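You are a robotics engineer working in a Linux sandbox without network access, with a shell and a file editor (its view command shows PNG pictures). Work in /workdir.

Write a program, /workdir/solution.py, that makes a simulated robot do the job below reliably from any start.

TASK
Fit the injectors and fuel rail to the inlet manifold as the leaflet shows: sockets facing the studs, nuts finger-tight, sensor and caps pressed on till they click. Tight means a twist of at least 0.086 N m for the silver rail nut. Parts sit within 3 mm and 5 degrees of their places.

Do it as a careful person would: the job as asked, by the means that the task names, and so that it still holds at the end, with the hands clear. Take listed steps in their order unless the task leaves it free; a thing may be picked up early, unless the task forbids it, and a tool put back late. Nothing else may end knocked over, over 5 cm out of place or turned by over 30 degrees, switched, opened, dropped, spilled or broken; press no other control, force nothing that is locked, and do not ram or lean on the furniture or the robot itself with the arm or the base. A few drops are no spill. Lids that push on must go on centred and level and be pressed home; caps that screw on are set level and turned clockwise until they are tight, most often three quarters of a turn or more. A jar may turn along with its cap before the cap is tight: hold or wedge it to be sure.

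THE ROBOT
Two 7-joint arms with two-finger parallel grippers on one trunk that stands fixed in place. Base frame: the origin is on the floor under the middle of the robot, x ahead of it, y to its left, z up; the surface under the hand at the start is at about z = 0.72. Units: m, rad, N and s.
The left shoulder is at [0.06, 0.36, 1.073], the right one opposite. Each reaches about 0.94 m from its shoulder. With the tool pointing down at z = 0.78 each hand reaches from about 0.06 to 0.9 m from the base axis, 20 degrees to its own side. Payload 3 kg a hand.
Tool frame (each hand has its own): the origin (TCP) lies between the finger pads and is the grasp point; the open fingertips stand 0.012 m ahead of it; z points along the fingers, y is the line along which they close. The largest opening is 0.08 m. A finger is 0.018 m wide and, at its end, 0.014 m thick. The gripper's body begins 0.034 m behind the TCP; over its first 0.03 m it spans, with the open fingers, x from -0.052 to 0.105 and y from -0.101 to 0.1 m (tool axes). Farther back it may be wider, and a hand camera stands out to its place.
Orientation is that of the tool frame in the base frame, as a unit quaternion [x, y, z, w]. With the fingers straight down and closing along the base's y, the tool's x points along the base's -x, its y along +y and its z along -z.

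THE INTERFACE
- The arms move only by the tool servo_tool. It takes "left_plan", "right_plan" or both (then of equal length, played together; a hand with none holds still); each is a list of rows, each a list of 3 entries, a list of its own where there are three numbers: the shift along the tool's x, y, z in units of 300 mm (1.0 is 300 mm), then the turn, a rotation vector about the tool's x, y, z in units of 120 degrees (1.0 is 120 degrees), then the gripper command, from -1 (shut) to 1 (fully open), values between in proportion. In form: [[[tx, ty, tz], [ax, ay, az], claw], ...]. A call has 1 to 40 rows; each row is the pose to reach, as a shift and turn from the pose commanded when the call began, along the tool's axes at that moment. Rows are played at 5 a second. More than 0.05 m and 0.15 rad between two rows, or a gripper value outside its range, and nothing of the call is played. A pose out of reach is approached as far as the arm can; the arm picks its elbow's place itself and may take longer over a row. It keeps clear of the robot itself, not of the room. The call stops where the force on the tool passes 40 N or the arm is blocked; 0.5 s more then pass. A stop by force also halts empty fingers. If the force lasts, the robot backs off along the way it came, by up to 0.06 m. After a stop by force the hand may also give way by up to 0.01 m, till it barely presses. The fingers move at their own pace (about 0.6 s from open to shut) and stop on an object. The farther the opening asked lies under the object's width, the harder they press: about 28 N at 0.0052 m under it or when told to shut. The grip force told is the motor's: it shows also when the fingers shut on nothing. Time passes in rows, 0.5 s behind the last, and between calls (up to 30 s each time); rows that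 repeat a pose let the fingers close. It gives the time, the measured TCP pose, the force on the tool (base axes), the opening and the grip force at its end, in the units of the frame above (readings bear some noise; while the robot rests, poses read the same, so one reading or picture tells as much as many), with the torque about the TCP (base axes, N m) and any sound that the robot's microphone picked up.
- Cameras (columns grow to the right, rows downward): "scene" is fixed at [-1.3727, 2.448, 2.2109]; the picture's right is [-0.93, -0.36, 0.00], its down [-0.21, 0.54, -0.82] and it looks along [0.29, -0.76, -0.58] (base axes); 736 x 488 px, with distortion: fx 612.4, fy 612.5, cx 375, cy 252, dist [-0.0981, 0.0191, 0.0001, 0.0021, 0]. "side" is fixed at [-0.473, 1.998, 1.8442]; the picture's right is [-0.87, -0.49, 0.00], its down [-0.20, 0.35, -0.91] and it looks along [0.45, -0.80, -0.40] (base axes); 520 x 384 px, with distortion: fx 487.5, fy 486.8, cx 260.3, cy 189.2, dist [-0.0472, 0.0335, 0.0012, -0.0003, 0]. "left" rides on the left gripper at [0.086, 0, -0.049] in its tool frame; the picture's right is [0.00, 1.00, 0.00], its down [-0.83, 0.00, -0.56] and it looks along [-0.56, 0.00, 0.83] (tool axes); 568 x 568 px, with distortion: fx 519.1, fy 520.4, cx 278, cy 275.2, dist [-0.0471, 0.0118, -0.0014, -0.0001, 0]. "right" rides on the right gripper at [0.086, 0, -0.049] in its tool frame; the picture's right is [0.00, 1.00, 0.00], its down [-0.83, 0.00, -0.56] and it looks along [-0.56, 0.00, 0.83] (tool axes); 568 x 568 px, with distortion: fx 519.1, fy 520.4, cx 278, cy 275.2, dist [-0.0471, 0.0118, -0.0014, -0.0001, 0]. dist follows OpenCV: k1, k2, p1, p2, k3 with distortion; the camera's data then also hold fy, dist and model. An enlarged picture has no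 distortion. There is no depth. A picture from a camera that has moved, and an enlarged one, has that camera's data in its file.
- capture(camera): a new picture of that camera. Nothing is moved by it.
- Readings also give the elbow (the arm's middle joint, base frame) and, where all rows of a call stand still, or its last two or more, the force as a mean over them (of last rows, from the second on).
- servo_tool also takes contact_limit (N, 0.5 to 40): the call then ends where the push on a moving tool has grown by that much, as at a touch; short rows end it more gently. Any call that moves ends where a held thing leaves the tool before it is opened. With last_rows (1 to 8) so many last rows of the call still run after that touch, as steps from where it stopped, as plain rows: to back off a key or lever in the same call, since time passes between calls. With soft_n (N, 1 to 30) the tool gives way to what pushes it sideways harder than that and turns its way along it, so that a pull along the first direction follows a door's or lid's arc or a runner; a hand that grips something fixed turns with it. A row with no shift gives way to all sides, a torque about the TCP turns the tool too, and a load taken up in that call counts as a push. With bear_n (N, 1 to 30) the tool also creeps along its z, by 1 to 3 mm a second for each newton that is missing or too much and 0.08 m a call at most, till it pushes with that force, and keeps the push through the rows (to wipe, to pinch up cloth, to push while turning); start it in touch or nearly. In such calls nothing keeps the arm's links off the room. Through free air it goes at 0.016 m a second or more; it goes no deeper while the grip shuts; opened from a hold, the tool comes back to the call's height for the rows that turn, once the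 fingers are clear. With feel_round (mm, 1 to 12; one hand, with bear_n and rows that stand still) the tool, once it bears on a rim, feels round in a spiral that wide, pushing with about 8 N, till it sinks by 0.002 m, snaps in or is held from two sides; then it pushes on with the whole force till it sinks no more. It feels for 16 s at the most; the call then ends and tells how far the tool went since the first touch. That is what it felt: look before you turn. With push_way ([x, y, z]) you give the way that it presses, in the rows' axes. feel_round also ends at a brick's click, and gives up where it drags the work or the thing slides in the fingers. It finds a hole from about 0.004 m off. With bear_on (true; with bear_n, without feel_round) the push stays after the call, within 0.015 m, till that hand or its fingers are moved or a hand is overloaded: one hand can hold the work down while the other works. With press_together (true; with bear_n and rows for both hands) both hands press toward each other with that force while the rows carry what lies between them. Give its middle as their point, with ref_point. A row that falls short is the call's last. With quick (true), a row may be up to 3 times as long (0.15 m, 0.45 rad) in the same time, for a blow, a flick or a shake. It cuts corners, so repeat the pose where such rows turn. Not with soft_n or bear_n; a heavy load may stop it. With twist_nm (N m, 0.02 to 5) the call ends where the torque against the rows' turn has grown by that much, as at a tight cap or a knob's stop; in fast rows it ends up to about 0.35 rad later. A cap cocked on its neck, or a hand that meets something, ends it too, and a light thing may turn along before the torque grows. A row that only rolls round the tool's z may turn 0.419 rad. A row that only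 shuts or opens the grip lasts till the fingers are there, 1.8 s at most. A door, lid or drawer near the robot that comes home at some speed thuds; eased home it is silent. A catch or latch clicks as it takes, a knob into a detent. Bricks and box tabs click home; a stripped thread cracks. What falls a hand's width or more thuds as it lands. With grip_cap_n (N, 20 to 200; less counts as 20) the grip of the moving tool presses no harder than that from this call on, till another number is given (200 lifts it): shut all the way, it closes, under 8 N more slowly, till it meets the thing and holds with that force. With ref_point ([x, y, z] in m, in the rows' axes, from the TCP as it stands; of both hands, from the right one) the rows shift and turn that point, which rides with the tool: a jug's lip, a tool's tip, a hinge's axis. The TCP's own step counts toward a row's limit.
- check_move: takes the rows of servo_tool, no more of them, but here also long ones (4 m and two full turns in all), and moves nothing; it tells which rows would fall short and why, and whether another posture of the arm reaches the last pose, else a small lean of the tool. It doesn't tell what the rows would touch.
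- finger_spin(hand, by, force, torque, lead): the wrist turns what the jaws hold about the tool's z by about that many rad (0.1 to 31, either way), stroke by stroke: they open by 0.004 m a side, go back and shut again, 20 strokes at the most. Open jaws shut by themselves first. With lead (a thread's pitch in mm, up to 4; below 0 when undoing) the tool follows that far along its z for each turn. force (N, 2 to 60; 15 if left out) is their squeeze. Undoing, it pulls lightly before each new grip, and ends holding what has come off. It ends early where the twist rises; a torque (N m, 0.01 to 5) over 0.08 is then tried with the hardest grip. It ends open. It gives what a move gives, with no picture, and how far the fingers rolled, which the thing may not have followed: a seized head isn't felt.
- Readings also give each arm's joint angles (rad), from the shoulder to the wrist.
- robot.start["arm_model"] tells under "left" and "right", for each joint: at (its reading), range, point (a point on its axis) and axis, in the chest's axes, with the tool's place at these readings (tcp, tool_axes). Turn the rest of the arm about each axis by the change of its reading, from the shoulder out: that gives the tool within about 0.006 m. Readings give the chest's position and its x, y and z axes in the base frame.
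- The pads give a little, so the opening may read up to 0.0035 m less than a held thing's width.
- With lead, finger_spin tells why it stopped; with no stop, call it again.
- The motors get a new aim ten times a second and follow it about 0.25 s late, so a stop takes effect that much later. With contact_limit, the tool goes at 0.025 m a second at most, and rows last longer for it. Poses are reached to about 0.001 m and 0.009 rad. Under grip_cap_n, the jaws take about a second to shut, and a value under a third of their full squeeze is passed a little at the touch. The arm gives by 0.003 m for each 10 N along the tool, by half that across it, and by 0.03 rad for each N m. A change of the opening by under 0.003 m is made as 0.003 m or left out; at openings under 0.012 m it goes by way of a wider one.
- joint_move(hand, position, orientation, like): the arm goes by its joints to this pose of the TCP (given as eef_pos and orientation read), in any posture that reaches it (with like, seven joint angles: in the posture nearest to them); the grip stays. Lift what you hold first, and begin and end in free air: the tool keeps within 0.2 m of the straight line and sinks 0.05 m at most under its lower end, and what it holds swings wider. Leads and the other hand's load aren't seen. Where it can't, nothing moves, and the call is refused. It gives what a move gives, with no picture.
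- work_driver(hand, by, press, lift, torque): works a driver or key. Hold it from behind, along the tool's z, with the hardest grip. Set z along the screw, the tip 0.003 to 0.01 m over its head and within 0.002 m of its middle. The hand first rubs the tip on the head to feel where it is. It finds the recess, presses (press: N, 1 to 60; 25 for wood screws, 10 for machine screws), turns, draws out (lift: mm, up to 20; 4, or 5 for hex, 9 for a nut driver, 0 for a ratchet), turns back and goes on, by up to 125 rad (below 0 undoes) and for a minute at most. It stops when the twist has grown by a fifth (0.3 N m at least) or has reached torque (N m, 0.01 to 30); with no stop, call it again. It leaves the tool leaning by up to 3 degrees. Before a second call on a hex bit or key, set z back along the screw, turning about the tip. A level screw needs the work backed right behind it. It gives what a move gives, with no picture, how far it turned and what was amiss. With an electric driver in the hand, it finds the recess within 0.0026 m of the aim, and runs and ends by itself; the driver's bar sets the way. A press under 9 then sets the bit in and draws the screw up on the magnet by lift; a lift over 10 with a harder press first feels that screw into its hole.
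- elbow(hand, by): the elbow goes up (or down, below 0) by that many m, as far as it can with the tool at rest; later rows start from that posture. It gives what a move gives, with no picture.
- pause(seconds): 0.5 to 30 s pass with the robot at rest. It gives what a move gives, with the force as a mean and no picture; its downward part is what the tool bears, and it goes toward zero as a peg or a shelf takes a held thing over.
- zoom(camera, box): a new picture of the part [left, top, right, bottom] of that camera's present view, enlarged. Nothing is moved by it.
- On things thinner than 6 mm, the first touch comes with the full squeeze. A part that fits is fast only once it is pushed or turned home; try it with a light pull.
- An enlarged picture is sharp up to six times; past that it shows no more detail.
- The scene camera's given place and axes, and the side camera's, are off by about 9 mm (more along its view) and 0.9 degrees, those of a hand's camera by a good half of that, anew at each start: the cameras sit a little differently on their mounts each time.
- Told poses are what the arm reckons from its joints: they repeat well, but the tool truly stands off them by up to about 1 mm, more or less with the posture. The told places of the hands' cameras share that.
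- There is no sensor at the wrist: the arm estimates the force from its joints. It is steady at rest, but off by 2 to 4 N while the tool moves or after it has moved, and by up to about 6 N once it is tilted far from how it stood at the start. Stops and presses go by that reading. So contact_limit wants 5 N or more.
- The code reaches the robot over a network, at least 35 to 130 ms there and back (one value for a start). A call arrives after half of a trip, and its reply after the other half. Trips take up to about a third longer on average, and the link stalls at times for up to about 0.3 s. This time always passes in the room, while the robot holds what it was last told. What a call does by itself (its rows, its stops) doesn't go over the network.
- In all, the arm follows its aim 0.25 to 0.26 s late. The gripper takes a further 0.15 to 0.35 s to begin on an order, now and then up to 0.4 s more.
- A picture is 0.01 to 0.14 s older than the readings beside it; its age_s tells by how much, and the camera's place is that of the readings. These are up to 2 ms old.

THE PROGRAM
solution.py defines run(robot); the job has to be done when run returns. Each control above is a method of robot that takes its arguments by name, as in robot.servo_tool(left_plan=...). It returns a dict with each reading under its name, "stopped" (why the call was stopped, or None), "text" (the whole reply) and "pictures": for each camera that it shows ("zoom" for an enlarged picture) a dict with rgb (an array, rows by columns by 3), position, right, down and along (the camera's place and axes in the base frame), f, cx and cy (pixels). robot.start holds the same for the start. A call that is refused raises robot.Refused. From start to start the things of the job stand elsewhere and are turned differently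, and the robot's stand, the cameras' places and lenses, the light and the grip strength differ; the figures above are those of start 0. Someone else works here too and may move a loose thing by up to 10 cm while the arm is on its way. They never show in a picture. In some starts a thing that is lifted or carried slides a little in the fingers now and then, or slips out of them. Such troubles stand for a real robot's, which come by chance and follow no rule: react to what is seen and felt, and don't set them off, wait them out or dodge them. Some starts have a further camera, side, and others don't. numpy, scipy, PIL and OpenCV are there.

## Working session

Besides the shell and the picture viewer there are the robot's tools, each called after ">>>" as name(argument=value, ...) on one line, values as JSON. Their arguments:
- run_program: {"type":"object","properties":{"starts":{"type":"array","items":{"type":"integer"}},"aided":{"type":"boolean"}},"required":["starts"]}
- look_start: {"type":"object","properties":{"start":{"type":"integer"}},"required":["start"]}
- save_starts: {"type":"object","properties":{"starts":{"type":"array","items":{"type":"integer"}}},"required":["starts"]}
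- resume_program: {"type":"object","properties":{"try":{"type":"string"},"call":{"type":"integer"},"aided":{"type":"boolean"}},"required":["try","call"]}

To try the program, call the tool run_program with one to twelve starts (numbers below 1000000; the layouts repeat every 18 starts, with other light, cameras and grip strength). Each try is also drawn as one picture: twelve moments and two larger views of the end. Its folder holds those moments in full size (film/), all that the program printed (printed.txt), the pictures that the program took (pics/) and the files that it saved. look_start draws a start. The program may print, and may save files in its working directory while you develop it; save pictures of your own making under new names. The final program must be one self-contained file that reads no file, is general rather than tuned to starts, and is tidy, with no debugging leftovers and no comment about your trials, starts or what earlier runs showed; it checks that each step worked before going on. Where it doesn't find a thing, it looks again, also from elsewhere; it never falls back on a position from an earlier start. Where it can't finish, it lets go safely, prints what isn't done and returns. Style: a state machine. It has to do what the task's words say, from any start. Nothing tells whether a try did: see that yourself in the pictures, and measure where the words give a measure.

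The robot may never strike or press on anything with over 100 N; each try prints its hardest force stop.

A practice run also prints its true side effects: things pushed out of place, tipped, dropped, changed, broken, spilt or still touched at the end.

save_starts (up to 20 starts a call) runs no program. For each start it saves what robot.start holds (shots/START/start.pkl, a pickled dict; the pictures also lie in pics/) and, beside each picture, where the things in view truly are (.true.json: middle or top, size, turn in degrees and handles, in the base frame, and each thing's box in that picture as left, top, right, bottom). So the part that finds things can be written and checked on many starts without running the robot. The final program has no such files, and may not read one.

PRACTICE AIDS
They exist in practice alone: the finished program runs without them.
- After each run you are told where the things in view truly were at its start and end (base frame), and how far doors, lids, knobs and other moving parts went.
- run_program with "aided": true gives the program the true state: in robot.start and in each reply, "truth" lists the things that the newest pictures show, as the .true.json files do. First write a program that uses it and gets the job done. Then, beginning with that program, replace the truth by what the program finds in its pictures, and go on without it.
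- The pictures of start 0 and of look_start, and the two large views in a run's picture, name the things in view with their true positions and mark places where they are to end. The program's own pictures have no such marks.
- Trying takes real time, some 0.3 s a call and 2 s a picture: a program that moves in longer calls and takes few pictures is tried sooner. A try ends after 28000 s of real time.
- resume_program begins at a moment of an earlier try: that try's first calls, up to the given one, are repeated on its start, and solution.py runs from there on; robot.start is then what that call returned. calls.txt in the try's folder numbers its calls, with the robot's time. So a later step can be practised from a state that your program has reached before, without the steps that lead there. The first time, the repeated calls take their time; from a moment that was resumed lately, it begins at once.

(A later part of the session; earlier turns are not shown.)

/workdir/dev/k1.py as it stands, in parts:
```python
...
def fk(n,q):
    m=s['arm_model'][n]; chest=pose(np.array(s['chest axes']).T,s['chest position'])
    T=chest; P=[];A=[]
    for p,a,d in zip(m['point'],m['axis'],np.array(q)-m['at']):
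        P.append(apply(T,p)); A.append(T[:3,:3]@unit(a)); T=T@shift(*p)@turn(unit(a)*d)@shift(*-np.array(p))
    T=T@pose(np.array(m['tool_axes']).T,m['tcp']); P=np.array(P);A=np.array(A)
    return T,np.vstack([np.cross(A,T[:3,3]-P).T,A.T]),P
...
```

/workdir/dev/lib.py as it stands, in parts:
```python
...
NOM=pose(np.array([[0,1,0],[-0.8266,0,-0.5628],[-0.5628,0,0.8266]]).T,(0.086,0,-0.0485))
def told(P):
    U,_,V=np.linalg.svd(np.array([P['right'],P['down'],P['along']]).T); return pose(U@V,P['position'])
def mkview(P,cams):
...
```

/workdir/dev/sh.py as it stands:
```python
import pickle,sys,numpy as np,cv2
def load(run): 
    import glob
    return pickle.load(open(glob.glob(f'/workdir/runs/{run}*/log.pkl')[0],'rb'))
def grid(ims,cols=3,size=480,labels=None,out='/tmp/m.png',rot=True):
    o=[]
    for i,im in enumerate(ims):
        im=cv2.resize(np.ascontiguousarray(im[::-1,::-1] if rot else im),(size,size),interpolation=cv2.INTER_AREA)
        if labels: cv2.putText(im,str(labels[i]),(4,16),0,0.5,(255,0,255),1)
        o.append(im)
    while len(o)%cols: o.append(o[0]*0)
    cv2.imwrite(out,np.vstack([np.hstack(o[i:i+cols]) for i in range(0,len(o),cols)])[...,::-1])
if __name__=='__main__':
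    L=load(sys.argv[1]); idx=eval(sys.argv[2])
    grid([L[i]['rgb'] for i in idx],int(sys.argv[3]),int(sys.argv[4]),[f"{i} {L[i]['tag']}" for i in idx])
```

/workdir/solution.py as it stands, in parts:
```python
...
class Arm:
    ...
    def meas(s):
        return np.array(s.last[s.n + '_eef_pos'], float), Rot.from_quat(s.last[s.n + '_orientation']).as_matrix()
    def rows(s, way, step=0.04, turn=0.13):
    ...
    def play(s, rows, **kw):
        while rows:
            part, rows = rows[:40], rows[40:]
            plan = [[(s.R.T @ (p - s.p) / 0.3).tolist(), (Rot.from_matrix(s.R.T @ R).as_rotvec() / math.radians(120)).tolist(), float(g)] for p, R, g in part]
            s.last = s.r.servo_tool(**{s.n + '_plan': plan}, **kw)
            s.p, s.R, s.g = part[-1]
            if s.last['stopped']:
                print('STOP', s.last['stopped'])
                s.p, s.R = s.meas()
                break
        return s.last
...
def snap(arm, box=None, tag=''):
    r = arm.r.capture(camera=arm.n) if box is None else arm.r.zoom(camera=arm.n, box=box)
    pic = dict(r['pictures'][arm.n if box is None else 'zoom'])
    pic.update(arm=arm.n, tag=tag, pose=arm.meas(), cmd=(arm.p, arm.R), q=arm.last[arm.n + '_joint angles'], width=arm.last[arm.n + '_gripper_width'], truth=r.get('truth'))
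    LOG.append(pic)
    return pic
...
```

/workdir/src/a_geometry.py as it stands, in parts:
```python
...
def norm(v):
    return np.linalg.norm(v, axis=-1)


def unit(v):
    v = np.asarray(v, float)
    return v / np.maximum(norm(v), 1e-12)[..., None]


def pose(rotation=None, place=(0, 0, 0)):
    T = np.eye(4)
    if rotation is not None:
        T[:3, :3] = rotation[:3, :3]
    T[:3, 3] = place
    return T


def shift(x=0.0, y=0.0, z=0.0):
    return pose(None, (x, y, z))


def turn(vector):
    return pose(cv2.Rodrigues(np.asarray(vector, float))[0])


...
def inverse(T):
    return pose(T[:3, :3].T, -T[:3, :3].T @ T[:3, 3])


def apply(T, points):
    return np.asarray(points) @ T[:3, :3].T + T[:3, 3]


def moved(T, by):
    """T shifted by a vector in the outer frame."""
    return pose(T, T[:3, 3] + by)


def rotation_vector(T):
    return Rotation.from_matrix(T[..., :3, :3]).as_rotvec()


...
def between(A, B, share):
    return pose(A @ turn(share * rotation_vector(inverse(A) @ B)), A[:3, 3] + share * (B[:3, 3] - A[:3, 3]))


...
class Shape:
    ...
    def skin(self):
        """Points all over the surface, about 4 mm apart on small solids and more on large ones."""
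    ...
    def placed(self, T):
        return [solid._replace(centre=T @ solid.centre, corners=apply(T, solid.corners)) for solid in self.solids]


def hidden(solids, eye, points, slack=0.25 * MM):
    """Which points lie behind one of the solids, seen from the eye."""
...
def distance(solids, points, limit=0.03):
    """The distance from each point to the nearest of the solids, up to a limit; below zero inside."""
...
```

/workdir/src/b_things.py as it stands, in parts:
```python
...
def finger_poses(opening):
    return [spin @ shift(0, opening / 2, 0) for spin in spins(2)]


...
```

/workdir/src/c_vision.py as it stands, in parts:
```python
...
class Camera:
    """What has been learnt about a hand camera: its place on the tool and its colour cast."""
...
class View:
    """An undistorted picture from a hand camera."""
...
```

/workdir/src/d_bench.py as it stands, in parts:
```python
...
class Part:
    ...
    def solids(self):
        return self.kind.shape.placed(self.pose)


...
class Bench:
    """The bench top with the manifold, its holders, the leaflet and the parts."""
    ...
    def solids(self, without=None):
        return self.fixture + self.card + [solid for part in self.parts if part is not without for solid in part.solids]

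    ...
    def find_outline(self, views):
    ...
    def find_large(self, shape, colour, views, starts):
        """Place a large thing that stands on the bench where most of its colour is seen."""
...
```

```bash
cd /workdir; cat > src/e_motion.py <<'EOF'
# ---------------------------------------------------------------------------------------------
# Reach, room and moves
# ---------------------------------------------------------------------------------------------

DOWN = pose(np.diag([-1.0, 1.0, -1.0]))
WIDE = 0.08


class Trouble(Exception):
    """A step did not go as planned."""


class Chain:
    """The kinematics of one arm. Every method takes many postures or poses at once."""

    EASY = np.array([0, 0.2, 0, 1.9, 0, 1.2, 0])

    def __init__(self, model, chest):
        self.zero = np.array(model['at'])
        self.low, self.high = np.array(model['range']).T
        self.points = apply(chest, model['point'])
        self.axes = unit(model['axis']) @ chest[:3, :3].T
        self.home = chest @ pose(Rotation.from_matrix(np.array(model['tool_axes']).T).as_matrix(), model['tcp'])

    def forward(self, q):
        """The tool's pose, the Jacobian and the joints' places."""
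        R, p = np.tile(np.eye(3), (len(q), 1, 1)), np.zeros((len(q), 3))
        points, axes = [], []
        for point, axis, by in zip(self.points, self.axes, (q - self.zero).T[:, :, None, None]):
            points.append(R @ point + p)
            axes.append(R @ axis)
            K = np.cross(np.eye(3), axis)
            R = R @ (np.eye(3) + np.sin(by) * K + (1 - np.cos(by)) * (K @ K))
            p = points[-1] - R @ point
        T = np.tile(np.eye(4), (len(q), 1, 1))
        T[:, :3, :3], T[:, :3, 3] = R @ self.home[:3, :3], R @ self.home[:3, 3] + p
        points, axes = np.stack(points, 1), np.stack(axes, 1)
        return T, np.concatenate([np.cross(axes, T[:, None, :3, 3] - points), axes], 2).transpose(0, 2, 1), points

    def strains(self, q):
        """For each joint, how ill at ease it is."""
        margin = np.minimum(q - self.low, self.high - q)
        cost = (np.maximum(0.5 - margin, 0) / 0.4) ** 2 + (0.03, 0.03, 0.06, 0.03, 0.06, 0.03, 0.03) * (q - self.EASY) ** 2
        cost[:, 3] += (np.maximum(0.95 - q[:, 3], 0) / 0.4) ** 2
        cost[:, 5] += (np.maximum(0.6 - q[:, 5], 0) / 0.6) ** 2 + (np.maximum(q[:, 5] - 2.2, 0) / 0.4) ** 2
        return cost

    def strain(self, q):
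        return self.strains(q).sum(1)

    def pursue(self, q, goals, steps, ease=0.0):
        """Move the joints as little as will reach the goals; give the postures and which have arrived."""
        for k in range(steps + 1):
            T, J, _ = self.forward(q)
            miss = np.hstack([goals[:, :3, 3] - T[:, :3, 3], rotation_vector(goals[:, :3, :3] @ T[:, :3, :3].transpose(0, 2, 1))])
            if k == steps:
                return q, (norm(miss[:, :3]) < 2 * MM) & (norm(miss[:, 3:]) < 0.01)
            relief = -(self.strains(q + 1e-3) - self.strains(q - 1e-3)) / 2e-3 * ease if ease and k < steps - 3 else 0 * q
            relief = relief / np.maximum(norm(relief) / 0.25, 1)[:, None]
            pull = np.linalg.solve(J @ J.transpose(0, 2, 1) + 2e-4 * np.eye(6), miss[..., None] - J @ relief[..., None])
            by = (J.transpose(0, 2, 1) @ pull)[..., 0] + relief
            q = np.clip(q + by / np.maximum(np.abs(by).max(1, keepdims=True) / 0.5, 1), self.low + 0.06, self.high - 0.06)
            q[:, 3] = np.maximum(q[:, 3], 0.52)

    def solve(self, goals):
        """The easiest postures for tool poses, and their strain; it is infinite out of reach."""
        best, least = np.tile(self.EASY, (len(goals), 1)), np.full(len(goals), np.inf)
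        wrist = goals[:, :3, 3] - 0.2 * goals[:, :3, 2] - self.points[0]
        for swivel in (0, 0.8, -0.8):
            todo = np.flatnonzero((least > 0.8) & (norm(wrist) < 0.82))
            if not len(todo):
                break
            q = np.tile(self.EASY, (len(todo), 1))
            q[:, 0] = np.arctan2(wrist[todo, 1], wrist[todo, 0]) * np.sign(self.axes[0, 2]) - swivel
            q[:, 2] = swivel
            T, J, _ = self.forward(q)
            roll = (rotation_vector(goals[todo, :3, :3] @ T[:, :3, :3].transpose(0, 2, 1)) * J[:, 3:, 6]).sum(1)
            middle = (self.low[6] + self.high[6]) / 2
            q[:, 6] = (roll - middle + math.pi) % (2 * math.pi) + middle - math.pi
            q, arrived = self.pursue(q, goals[todo], 18, ease=0.6)
            strain = np.where(arrived, self.strain(q), np.inf)
            better = strain < least[todo]
            best[todo[better]], least[todo[better]] = q[better], strain[better]
        return best, least

    def follow(self, q, path):
        """The postures along a path of poses, or None if the arm can't follow it smoothly."""
        postures = [q[None]]
        for T in path:
            q, arrived = self.pursue(postures[-1], T[None], 2)
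            if not arrived[0] or np.abs(q - postures[-1]).max() > 0.45:
                return None
            postures.append(q)
        return np.vstack(postures)


class Field:
    """The distance to a shape, looked up in a grid."""

    def __init__(self, shape, step, limit):
        self.step, self.low = step, shape.corners.min(0) - limit - step
        axes = [np.arange(low, high, step) for low, high in zip(self.low, shape.corners.max(0) + limit + 2 * step)]
        grid = np.stack(np.meshgrid(*axes, indexing='ij'), -1)
        self.values = distance(shape.solids, grid.reshape(-1, 3), limit).reshape(grid.shape[:3]).astype(np.float32)

    def least(self, poses, points):
        """For each pose of the shape, its distance to the nearest of the points."""
        result, top = [], np.array(self.values.shape) - 1
        for some in np.array_split(poses, len(poses) // 100 + 1):
            local = (points[None] - some[:, None, :3, 3]).astype(np.float32) @ some[:, :3, :3].astype(np.float32)
            index = np.clip((local - self.low) / self.step + 0.5, 0, top).astype(np.intp)
            result.append(self.values[index[..., 0], index[..., 1], index[..., 2]].min(1))
        return np.concatenate(result)


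HAND_FIELD = Field(HAND, 2.5 * MM, 0.03)
FINGER_POINTS = FINGER.skin[(FINGER.skin[:, 1] > 12 * MM) | (FINGER.skin[:, 2] > 5 * MM) | (np.abs(FINGER.skin[:, 0]) > 8 * MM)][::2]
FINGER_POINTS = np.vstack([FINGER_POINTS, FINGER.corners])


def spread_out(poses, points):
    return points @ poses[:, :3, :3].transpose(0, 2, 1) + poses[:, None, :3, 3]


class Room:
    """How much room the hand has among the things on the bench; the leaflet counts as closer than it is."""

    def __init__(self, bench, without=None):
        self.height, self.solids = bench.height, bench.solids(without)
        things = [(shape, bench.manifold) for shape in (MANIFOLD, RACK, BLOCK) if bench.manifold is not None]
        things += [(part.kind.shape, part.pose) for part in bench.parts if part is not without]
        if bench.leaflet is not None:
            things.append((LEAFLET, bench.leaflet @ shift(-8 * MM)))
            self.solids = self.solids + LEAFLET.placed(things[-1][1])
        points = np.vstack([apply(T, shape.skin) for shape, T in things] + [np.zeros((1, 3))])
        self.points = points[np.unique((points / (5 * MM)).round(), axis=0, return_index=True)[1]]

    def around(self, poses, points):
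        """The room round points that ride with each pose."""
        at = spread_out(poses, points)
        return np.minimum(distance(self.solids, at.reshape(-1, 3)).reshape(at.shape[:2]), at[..., 2] - self.height).min(1)

    def fingers(self, tools, opening):
        return self.around(tools, np.vstack([apply(T, FINGER_POINTS) for T in finger_poses(opening)]))

    def body(self, tools):
        corners = spread_out(tools, HAND.corners)
        low, high = corners.min((0, 1)) - 0.03, corners.max((0, 1)) + 0.03
        near = self.points[((self.points > low) & (self.points < high)).all(1)]
        room = self.around(tools, HAND.corners)
        return np.minimum(room, HAND_FIELD.least(tools, near)) if len(near) else room

    def links(self, joints):
        """The room round the wrist and the forearm, given the joints' places."""
        at = joints[:, None, 5] + np.array([0, 0.25, 0.5])[:, None] * (joints[:, None, 3] - joints[:, None, 5])
        room = np.minimum(distance(self.solids, at.reshape(-1, 3), 0.12).reshape(at.shape[:2]), at[..., 2] - self.height)
        return room.min(1) - 0.085


def divided(way, step=0.04, arc=0.13):
    """Evenly spaced poses along a way, without its first."""
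    path = []
    for A, B in zip(way, way[1:]):
        length, swept = gap(A, B)
        count = max(1, math.ceil(length / step), math.ceil(swept / arc))
        path += [between(A, B, (k + 1) / count) for k in range(count)]
    return path


def at_height(T, z):
    return moved(T, max(z - T[2, 3], 0) * EZ)


class Arm:
    """One arm with its gripper and camera."""

    def __init__(self, link, name):
        self.link, self.name = link, name
        start = link.robot.start
        self.chain = Chain(link.model[name], pose(np.array(start['chest axes']).T, start['chest position']))
        self.side = np.sign(self.chain.points[0, 1])
        self.aim = self.opening
        self.camera = None

    @property
    def tool(self):
        reading = self.link.reading
        return pose(Rotation.from_quat(reading[self.name + '_orientation']).as_matrix(), reading[self.name + '_eef_pos'])

    @property
    def joints(self):
        return np.array(self.link.reading[self.name + '_joint angles'])

    @property
    def opening(self):
        return self.link.reading[self.name + '_gripper_width']

    @property
    def force(self):
        return np.array(self.link.reading[self.name + '_wrist_force'])

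    def play(self, path, opening=None, **options):
        """Take the tool through poses that lie close together; give why it stopped, if it did."""
        self.aim = self.aim if opening is None else opening
        for first in range(0, len(path), 40):
            steps = [inverse(self.tool) @ T for T in path[first:first + 40]]
            rows = [[(T[:3, 3] / 0.3).tolist(), (rotation_vector(T) / (120 * DEG)).tolist(),
                     float(np.clip(2 * self.aim / WIDE - 1, -1, 1))] for T in steps]
            if stopped := self.link.call('servo_tool', **{self.name + '_plan': rows}, **options)['stopped']:
                return stopped
        return None

    def go(self, *way, opening=None, step=0.04, rest=0, **options):
        path = divided([self.tool, *way], step)
        return self.play(path + path[-1:] * rest, opening, **options)

    def settle(self, T, within=0.3 * MM):
        for _ in range(3):
            length, swept = gap(self.tool, T)
            if length < within and swept < 12 * within:
                break
            self.go(T, step=0.015, rest=1)

    def grip(self, opening, **options):
        return self.play([self.tool], opening, **options)

    def look(self, point=None, radius=None):
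        """A picture of all that the camera sees, or of what lies within a radius of a point."""
        size = self.link.picture_size
        box = [0, 0, size, size]
        if point is not None:
            x, y, z = apply(inverse(self.tool @ self.camera.mount), point)
            half = np.clip(self.link.focus * radius / z, size / 12, size / 2)
            u, v = np.clip(size / 2 + self.link.focus * np.array([x, y]) / z, half, size - half)
            box = [float(edge) for edge in (u - half, v - half, u + half, v + half)]
        picture = self.link.call('zoom', camera=self.name, box=box)['pictures']['zoom']
        told = pose(Rotation.from_matrix(np.column_stack([picture[k] for k in ('right', 'down', 'along')])).as_matrix(),
                    picture['position'])
        if self.camera is None:
            self.told_mount = inverse(self.tool) @ told
            self.camera = Camera(self.told_mount)
        return View(picture, self.camera, pose(told @ inverse(self.told_mount), self.tool[:3, 3]), self.opening)

    def has_room(self, path, room, load, opening):
        """Whether the hand, and the points that it carries, keep clear along a path."""
        tools = np.array(divided([self.tool, *path], 0.012, 0.08))
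        from_ends = np.minimum(*(norm(tools[:, :3, 3] - T[:3, 3]) for T in (self.tool, tools[-1])))
        clear = np.minimum(room.fingers(tools, opening), room.body(tools))
        if load is not None:
            clear = np.minimum(clear, room.around(tools, load))
        return (clear >= np.minimum(0.25 * from_ends + min(clear[0], clear[-1], 4 * MM) - 2 * MM, 18 * MM)).all()

    def ways(self, goal, posture, bench):
        """Paths to a pose, from low and direct ones to high ones that keep near the robot."""
        start = self.tool
        turning = self.chain.forward(np.linspace(self.joints, posture, 5))[0]
        if gap(start, goal)[1] < 1.2:
            turning = [between(start, goal, share) for share in np.linspace(0, 1, 5)]
        for rise, fall, pull in ((0, 0, 0), (0.03, 0.03, 0), (0.08, 0.08, 0), (0.14, 0.14, 0), (0.2, 0.2, 0), (0.2, 0.2, 0.1), (0.32, 0.32, 0.05)):
            for level in (False, True) if rise else (False,):
                top = max(start[2, 3], goal[2, 3], bench.height + rise + 0.08)
                A = at_height(start, top if level else min(start[2, 3] + rise, top))
                B = at_height(goal, top if level else min(goal[2, 3] + fall, top))
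                middle = [pose(R, A[:3, 3] + share * (B[:3, 3] - A[:3, 3]) - pull * math.sin(math.pi * share) * EX)
                          for R, share in zip(turning[1:4], (0.25, 0.5, 0.75))]
                way = [start, A, *middle, B, goal]
                yield evenly([T for T, before in zip(way, [None] + way) if before is None or sum(gap(T, before)) > 1e-4])

    def travel(self, goal, bench, part=None, opening=None):
        """Go to a pose through free air, holding a part or not."""
        room = Room(bench, part)
        load = None if part is None else apply(inverse(self.tool) @ part.pose, part.kind.shape.skin[::3])
        width = max(self.opening, opening or 0)
        (posture,), (strain,) = self.chain.solve(goal[None])
        if not np.isfinite(strain):
            raise Trouble('a pose is out of reach')
        for changed in (False, True):
            for path in self.ways(goal, posture, bench):
                postures = self.chain.follow(self.joints, path) if self.has_room(path, room, load, width) else None
                if postures is not None and room.links(self.chain.forward(postures)[2]).min() > 0 and (
                        changed or self.chain.strain(postures[-1:])[0] < strain + 0.5):
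                    if stopped := self.play(path + path[-1:], opening):
                        raise Trouble(stopped)
                    if gap(self.tool, goal)[0] < 0.012 and gap(self.tool, goal)[1] < 0.05:
                        return
                    break
            if not changed:
                self.change_posture(goal, posture, bench)
        raise Trouble('there is no free way')

    def change_posture(self, goal, posture, bench):
        """Rise, and go by the joints to a place above a pose, in the posture that suits it."""
        def aloft(T):
            return pose(T, (min(T[0, 3], 0.62), T[1, 3], max(T[2, 3], bench.height + 0.3)))
        if stopped := self.go(at_height(self.tool, bench.height + 0.2), aloft(self.tool)):
            raise Trouble(stopped)
        way = np.array(divided([goal, aloft(goal)]))
        like = posture[None]
        for T in way:
            like, _ = self.chain.pursue(like, T[None], 3)
        T = self.chain.forward(like)[0][0]
        try:
            stopped = self.link.call('joint_move', hand=self.name, position=T[:3, 3].tolist(), like=like[0].tolist(),
                                     orientation=Rotation.from_matrix(T[:3, :3]).as_quat().tolist())['stopped']
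        except self.link.robot.Refused as refusal:
            stopped = str(refusal)
        if stopped:
            raise Trouble(stopped)

    def viewpoint(self, point, distances, slant, heading, bench):
        """The tool pose from which to see a point, as near to a wished slant and heading as is easy."""
        options = list(itertools.product(distances, slant + np.array([0, -15, 15, 30]) * DEG, heading + np.arange(-5, 7) * 20 * DEG))
        tools = np.array([shift(*point) @ turn(h * EZ) @ turn(-s * EY) @ pose(np.column_stack([EY, EX, -EZ])) @ shift(z=-d)
                          @ inverse(self.camera.mount) for d, s, h in options])
        postures, cost = self.chain.solve(tools)
        room = Room(bench)
        clear = np.minimum.reduce([room.fingers(tools, WIDE), room.body(tools), room.links(self.chain.forward(postures)[2])])
        cost += [4 * abs(d - distances[0]) + 2.5 * abs(s - slant) + 1.5 * abs(h - heading) for d, s, h in options]
        cost[clear < 0.025] = np.inf
        for k in np.argsort(cost)[:np.isfinite(cost).sum()]:
            eye = (tools[k] @ self.camera.mount)[:3, 3]
            if not hidden(room.solids, eye, (point + unit(eye - point) * 0.03)[None])[0]:
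                return tools[k]
        return None


def evenly(way):
    """Poses along a way, about one row of the arm apart."""
    fine = [way[0]] + divided(way, 0.005, 0.016)
    gone = np.cumsum([0] + [max(length / 0.04, swept / 0.125) for length, swept in map(gap, fine, fine[1:])])
    marks = np.linspace(0, gone[-1], math.ceil(gone[-1] + 1e-6) + 1)[1:]
    return [fine[min(k, len(fine) - 1)] for k in np.searchsorted(gone, marks)]


class Link:
    """The robot, with the newest of its readings."""

    def __init__(self, robot):
        self.robot, self.reading = robot, dict(robot.start)
        self.model = robot.start['arm_model']
        picture = robot.start['pictures']['left']
        self.picture_size, self.focus = min(picture['rgb'].shape[:2]), picture['f']

    def call(self, control, **arguments):
        reply = getattr(self.robot, control)(**arguments)
        self.reading.update(reply)
        return reply


EOF
cat > dev/x_survey.py <<'EOF'
import pickle,time
LOG=[]; TXT=open('texts.txt','w')
_call=Link.call
def call(self,control,**a):
    r=_call(self,control,**a)
    TXT.write(f"--- {control} {({k:(len(v) if k.endswith('plan') else v) for k,v in a.items()})}\n{r['text']}\n"); TXT.flush()
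    if control=='zoom':
        P=dict(r['pictures']['zoom']); n=a['camera']; rd=self.reading
        P.update(arm=n,tag=TAG[0],pose=(np.array(rd[n+'_eef_pos']),Rotation.from_quat(rd[n+'_orientation']).as_matrix()),q=rd[n+'_joint angles'],width=rd[n+'_gripper_width'],truth=r.get('truth')); LOG.append(P)
    return r
Link.call=call; TAG=['']
def run(robot):
    try: run2(robot)
    finally: pickle.dump(LOG,open('log.pkl','wb'))
def run2(robot):
    link=Link(robot); arms=[Arm(link,n) for n in ('left','right')]; B=Bench(); V=[]
    TAG[0]='survey'
    for arm in arms:
        for x,y,p in ((0.46,0.14,0.42),(0.67,0.14,0.3),(0.67,0.47,0.3),(0.46,0.47,0.42)):
            arm.go(pose(DOWN@turn(p*EY),(x,y*arm.side,1.12)),rest=1); V.append(arm.look())
    B.find_outline(V); B.manifold=B.find_large(MANIFOLD,PLATE,V,[0.02]); B.leaflet=B.find_large(LEAFLET,PAPER,V,[0.05,0.12,0.2])
    TAG[0]='cal'
    for arm in arms:
        for s,h in ((35,-65),(5,-10),(45,0),(35,65)):
            T=arm.viewpoint(apply(B.manifold,(0.01,0,0.06)),(0.3,0.38,0.46),s*DEG,h*DEG,B)
            if T is None: print('none'); continue
            arm.travel(T,B); arm.look()
        arm.travel(pose(DOWN,(0.42,0.47*arm.side,1.08)),B)
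EOF
cat > build.sh <<'EOF'
#!/bin/sh
cat /workdir/src/*.py "$@" > /workdir/solution.py
EOF
chmod +x build.sh; ./build.sh dev/x_survey.py
cat > dev/fake.py <<'EOF'
from lib import *
class Fake:
    class Refused(Exception): pass
    def __init__(s,n): s.start=pickle.load(open(f'/workdir/shots/{n}/start.pkl','rb'))
def bench(n):
    B=Bench(); parts,B.manifold,B.leaflet,B.outline=pickle.load(open(f'/tmp/bench{n}.pk','rb')); B.height=B.manifold[2,3]
    B.parts=[Part(KINDS[k],T) for k,T in parts]; return B
if __name__=='__main__':
    link=Link(Fake(0)); B=bench(0)
    for n in ('left','right'):
        arm=Arm(link,n); arm.camera=Camera(NOM)
        for s,h in ((35,-65),(5,-10),(45,0),(35,65)):
            t=time.time(); T=arm.viewpoint(apply(B.manifold,(0.01,0,0.06)),(0.3,0.38,0.46),s*DEG,h*DEG,B); t1=time.time()
            q,c=arm.chain.solve(T[None]); room=Room(B); t2=time.time()
            p=next(arm.ways(T,q[0],B)); t3=time.time(); ok=arm.has_room(p,room,None,.08); t4=time.time(); qq=arm.chain.follow(arm.joints,p)
            print(n,T[:3,3],(T@NOM)[:3,2],q[0],c,len(p),ok,None if qq is None else (qq[-1],arm.chain.strain(qq[-1:])),np.diff([t,t1,t2,t3,t4,time.time()]))
EOF
cd dev; time python3 fake.py
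```

```text
left [0.6  0.21 0.98] [ 0.24 -0.52 -0.82] [ 0.2   0.14  0.07  2.14 -0.    0.85 -0.86] [0.03] 10 True (array([ 0.14,  0.14,  0.13,  2.14, -0.01,  0.85, -0.86]), array([0.03])) [0.08 0.01 0.01 0.   0.01]
left [0.66 0.13 0.99] [ 0.09 -0.02 -1.  ] [0.31 0.75 0.06 1.12 0.05 1.78 0.18] [0.04] 6 True (array([ 0.24,  0.75,  0.16,  1.12, -0.01,  1.78,  0.21]), array([0.04])) [0.06 0.01 0.01 0.   0.01]
left [0.52 0.13 0.96] [ 0.71  0.   -0.71] [ 0.39 -0.01  0.08  2.45 -0.16  0.54  0.61] [0.05] 7 True (array([ 0.22, -0.01,  0.25,  2.45, -0.16,  0.54,  0.6 ]), array([0.05])) [0.07 0.01 0.01 0.   0.01]
left [0.6  0.05 0.98] [ 0.24  0.52 -0.82] [ 0.76  0.32 -0.26  1.9   0.08  0.93  1.6 ] [0.1] 10 True (array([ 0.35,  0.32,  0.18,  1.9 , -0.09,  0.93,  1.71]), array([0.2])) [0.07 0.01 0.01 0.01 0.01]
right [0.58 0.19 0.98] [ 0.41 -0.41 -0.82] [ 0.88  0.77 -0.09  1.16  0.06  1.21  1.58] [0.13] 14 True (array([ 0.65,  0.79,  0.27,  1.16, -0.22,  1.23,  1.7 ]), array([0.23])) [0.06 0.01 0.01 0.01 0.02]
right [0.61 0.14 0.99] [ 0.34 -0.06 -0.94] [0.64 0.85 0.09 0.97 0.12 1.49 0.86] [0.08] 13 True (array([ 0.53,  0.86,  0.29,  0.98, -0.02,  1.48,  0.92]), array([0.08])) [0.06 0.01 0.01 0.01 0.01]
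right [0.52 0.13 0.96] [ 0.71  0.   -0.71] [ 0.83  0.43  0.02  1.81 -0.21  0.79  0.99] [0.06] 13 True (array([ 0.53,  0.45,  0.35,  1.8 , -0.4 ,  0.83,  1.1 ]), array([0.07])) [0.06 0.01 0.01 0.01 0.01]
right [0.6  0.05 0.98] [ 0.24  0.52 -0.82] [ 0.55  0.49  0.12  1.64 -0.06  1.01 -0.44] [0.02] 11 True (array([ 0.38,  0.5 ,  0.32,  1.64, -0.17,  1.02, -0.38]), array([0.02])) [0.06 0.01 0.01 0.01 0.01]
real	0m1.542s
user	0m1.656s
sys	0m0.159s
```

>>> run_program(starts=[0,15], aided=true)

```text
start 0: the program ran to its end; ended at 49 s after 34 calls; force stops 0; side effects: none; picture: runs/009_start0/film.png
truly, at the start (base frame, m): fuel injector middle [0.542, 0.215, 0.728], turned -161.0 degrees; fuel injector middle [0.663, 0.281, 0.728], turned 92.0 degrees; fuel injector middle [0.474, 0.226, 0.728], turned 131.0 degrees; rail spacer middle [0.522, -0.167, 0.735], turned 5.0 degrees; fuel rail middle [0.627, -0.32, 0.74], turned -6.0 degrees; silver rail nut middle [0.601, -0.237, 0.725], turned -116.0 degrees; silver rail nut middle [0.809, -0.075, 0.725], turned 62.0 degrees; air sensor middle [0.768, 0.495, 0.731], turned 157.0 degrees; yellow vacuum cap middle [0.651, -0.14, 0.728], turned -18.0 degrees; red valve cap middle [0.782, 0.242, 0.728], turned -90.0 degrees
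truly, at the end (base frame, m): fuel injector middle [0.542, 0.215, 0.728], turned -161.0 degrees; injector seal middle [0.612, 0.563, 0.726], turned 165.0 degrees; fuel injector middle [0.663, 0.281, 0.728], turned 92.0 degrees; fuel injector middle [0.474, 0.226, 0.728], turned 131.0 degrees; rail spacer middle [0.481, -0.231, 0.735], turned -103.0 degrees; fuel rail middle [0.627, -0.32, 0.74], turned -6.0 degrees; silver rail nut middle [0.601, -0.237, 0.725], turned -116.0 degrees; air sensor middle [0.768, 0.495, 0.731], turned 157.0 degrees; red valve cap middle [0.782, 0.242, 0.728], turned -90.0 degrees

start 15: the program ran to its end; ended at 48 s after 34 calls; force stops 0; side effects: none; picture: runs/009_start15/film.png
truly, at the start (base frame, m): injector seal middle [0.702, 0.323, 0.726], turned 0.0 degrees; fuel injector middle [0.551, 0.327, 0.728], turned -66.0 degrees; injector seal middle [0.473, -0.096, 0.726], turned -70.0 degrees; fuel injector middle [0.818, 0.282, 0.728], turned -65.0 degrees; injector seal middle [0.607, 0.008, 0.726], turned -32.0 degrees; fuel injector middle [0.791, -0.089, 0.728], turned -85.0 degrees; rail spacer middle [0.516, -0.235, 0.735], turned -117.0 degrees; rail spacer middle [0.497, -0.414, 0.735], turned 129.0 degrees; fuel rail middle [0.699, -0.521, 0.74], turned -179.0 degrees; silver rail nut middle [0.583, -0.373, 0.725], turned -111.0 degrees; silver rail nut middle [0.694, -0.387, 0.725], turned 68.0 degrees; air sensor middle [0.755, 0.165, 0.731], turned -10.0 degrees; yellow vacuum cap middle [0.64, -0.395, 0.728], turned -173.0 degrees; red valve cap middle [0.578, 0.049, 0.728], turned 167.0 degrees
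truly, at the end (base frame, m): injector seal middle [0.702, 0.323, 0.726], turned 0.0 degrees; fuel injector middle [0.551, 0.327, 0.728], turned -66.0 degrees; injector seal middle [0.473, -0.096, 0.726], turned -70.0 degrees; fuel injector middle [0.818, 0.282, 0.728], turned -65.0 degrees; injector seal middle [0.607, 0.008, 0.726], turned -32.0 degrees; fuel injector middle [0.791, -0.089, 0.728], turned -85.0 degrees; rail spacer middle [0.516, -0.235, 0.735], turned -117.0 degrees; rail spacer middle [0.497, -0.414, 0.735], turned 129.0 degrees; fuel rail middle [0.699, -0.521, 0.74], turned -179.0 degrees; silver rail nut middle [0.583, -0.373, 0.725], turned -111.0 degrees; silver rail nut middle [0.694, -0.387, 0.725], turned 68.0 degrees; air sensor middle [0.755, 0.165, 0.731], turned -10.0 degrees; yellow vacuum cap middle [0.64, -0.395, 0.728], turned -173.0 degrees; red valve cap middle [0.578, 0.049, 0.728], turned 167.0 degrees
```

```bash
cd /workdir; head -c 2500 runs/009_start0/texts.txt; echo; grep -c joint_move runs/009_start*/calls.txt; grep -v -E "^(t:|left_|right_|chest)" runs/009_start15/texts.txt | cut -c1-160 | sort | uniq -c | sort -rn | head -30; ls -la --time-style=full-iso runs/009_start0 runs/009_start15 | grep -E "solution|log|film.png"
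```

```text
--- servo_tool {'left_plan': 7}
t: 2.0
left_eef_pos: [0.4598, 0.14, 1.1207]
left_orientation: [0.0, 0.978, 0.0, -0.209]
left_wrist_force: [-0.8, -0.2, -1.5]
left_moment: [-0.03, -0.11, -0.08]
left_gripper_width: 0.0799
left_gripper_force: 0.0
left_joint angles: [0.22, -0.068, 0.201, 1.979, 0.18, 1.618, 0.389]
left_elbow: [0.1141, 0.3309, 1.394]
right_eef_pos: [0.5803, -0.3345, 1.1341]
right_orientation: [0.0, 1.0, 0.001, 0.001]
right_wrist_force: [-0.3, 0.2, 0.2]
right_moment: [-0.03, -0.02, -0.03]
right_gripper_width: 0.0799
right_gripper_force: 0.0
right_joint angles: [0.026, -0.12, 0.023, 2.046, 0.005, 1.215, 0.045]
right_elbow: [0.104, -0.3569, 1.3969]
left joints allow a turn about the tool's z of: [4.014, -1.571]
chest position: [-0.0002, -0.0, 1.0731]
chest axes: [[1.0, 0.0, 0.0001], [0.0, 1.0, -0.0001], [-0.0001, 0.0001, 1.0]]
--- zoom {'camera': 'left', 'box': [0, 0, 568, 568]}
0.97 times; it has an f, cx and cy of its own
--- servo_tool {'left_plan': 7}
t: 4.2
left_eef_pos: [0.6699, 0.1403, 1.1194]
left_orientation: [0.002, 0.989, 0.0, -0.151]
left_wrist_force: [-1.1, -1.2, -0.8]
left_moment: [0.08, -0.09, 0.16]
left_gripper_width: 0.0799
left_gripper_force: 0.0
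left_joint angles: [0.209, 0.536, 0.157, 1.154, 0.024, 1.742, 0.353]
left_elbow: [0.284, 0.3, 1.3029]
right_eef_pos: [0.5805, -0.3348, 1.1341]
right_orientation: [0.0, 1.0, 0.001, 0.001]
right_wrist_force: [-0.2, -0.1, 0.6]
right_moment: [-0.11, -0.04, -0.05]
right_gripper_width: 0.0799
right_gripper_force: 0.0
right_joint angles: [0.026, -0.12, 0.021, 2.046, 0.005, 1.215, 0.045]
right_elbow: [0.104, -0.3569, 1.3969]
left joints allow a turn about the tool's z of: [4.189, -1.745]
chest position: [-0.0001, -0.0, 1.0731]
chest axes: [[1.0, 0.0, 0.0001], [0.0, 1.0, 0.0], [-0.0001, 0.0, 1.0]]
--- zoom {'camera': 'left', 'box': [0, 0, 568, 568]}
0.97 times; it has an f, cx and cy of its own
--- servo_tool {'left_plan': 10}
t: 7.0
left_eef_pos: [0.6691, 0.4694, 1.1206]
left_orientation: [-0.002, 0.989, -0.001, -0.147]
left_wrist_force: [-0.8, -1.4, 0.8]
left_moment: [0.21, -0.21, -0.05]
left_gripper_width: 0.0799
left_gripper_force: 0.0
left_joint angles: [-0.145, 0.41, -0.023, 1.337, -0.037, 1.686, -0.162]
left_elbow: [0.2592, 0.3912, 1.3302]
right_eef_pos: [0.5804, -0.3347, 1.1341]
right_orientation: [0.0, 1.0, 0.001, 0.001]
right_wrist_force: [0.0, 0.0, 1.0]
right_moment: [-0.11, -0.01, -0.02]
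right_gripper_width: 0.0799
right_gripper_force: 0.0
right_joint angles: [0.026, -0.12, 0.021, 2.04
runs/009_start0/calls.txt:0
runs/009_start15/calls.txt:0
     16 0.97 times; it has an f, cx and cy of its own
      8 --- zoom {'camera': 'right', 'box': [0, 0, 568, 568]}
      8 --- zoom {'camera': 'left', 'box': [0, 0, 568, 568]}
      3 --- servo_tool {'right_plan': 7}
      2 right joints allow a turn about the tool's z of: [1.571, -4.014]
      2 left joints allow a turn about the tool's z of: [3.491, -2.269]
      2 --- servo_tool {'right_plan': 11}
      2 --- servo_tool {'right_plan': 10}
      2 --- servo_tool {'left_plan': 7}
      1 right joints allow a turn about the tool's z of: [3.316, -4.363]
      1 right joints allow a turn about the tool's z of: [2.967, -2.793]
      1 right joints allow a turn about the tool's z of: [2.269, -3.665]
      1 right joints allow a turn about the tool's z of: [2.269, -3.491]
      1 right joints allow a turn about the tool's z of: [1.745, -4.538]
      1 right joints allow a turn about the tool's z of: [1.745, -4.189]
      1 right joints allow a turn about the tool's z of: [0.349, -5.76]
      1 left joints allow a turn about the tool's z of: [5.411, -0.524]
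      1 left joints allow a turn about the tool's z of: [5.061, -1.571]
      1 left joints allow a turn about the tool's z of: [4.712, -1.571]
      1 left joints allow a turn about the tool's z of: [4.363, -3.316]
      1 left joints allow a turn about the tool's z of: [4.189, -1.745]
      1 left joints allow a turn about the tool's z of: [4.014, -1.571]
      1 left joints allow a turn about the tool's z of: [3.665, -2.618]
      1 --- servo_tool {'right_plan': 5}
      1 --- servo_tool {'right_plan': 12}
      1 --- servo_tool {'left_plan': 9}
      1 --- servo_tool {'left_plan': 8}
      1 --- servo_tool {'left_plan': 6}
      1 --- servo_tool {'left_plan': 4}
      1 --- servo_tool {'left_plan': 20}
-rw-r--r--  1 agent agent  1103781 1970-01-01 00:00:00.000000000 +0000 film.png
-rw-r--r--  1 agent agent 15522734 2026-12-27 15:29:09.643453101 +0000 log.pkl
-rw-r--r--  1 agent agent    61441 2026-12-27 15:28:19.175457867 +0000 solution.py
-rw-r--r--  1 agent agent  1159579 1970-01-01 00:00:00.000000000 +0000 film.png
-rw-r--r--  1 agent agent 15529304 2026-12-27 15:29:11.763453191 +0000 log.pkl
-rw-r--r--  1 agent agent    61441 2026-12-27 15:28:20.279654366 +0000 solution.py
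```

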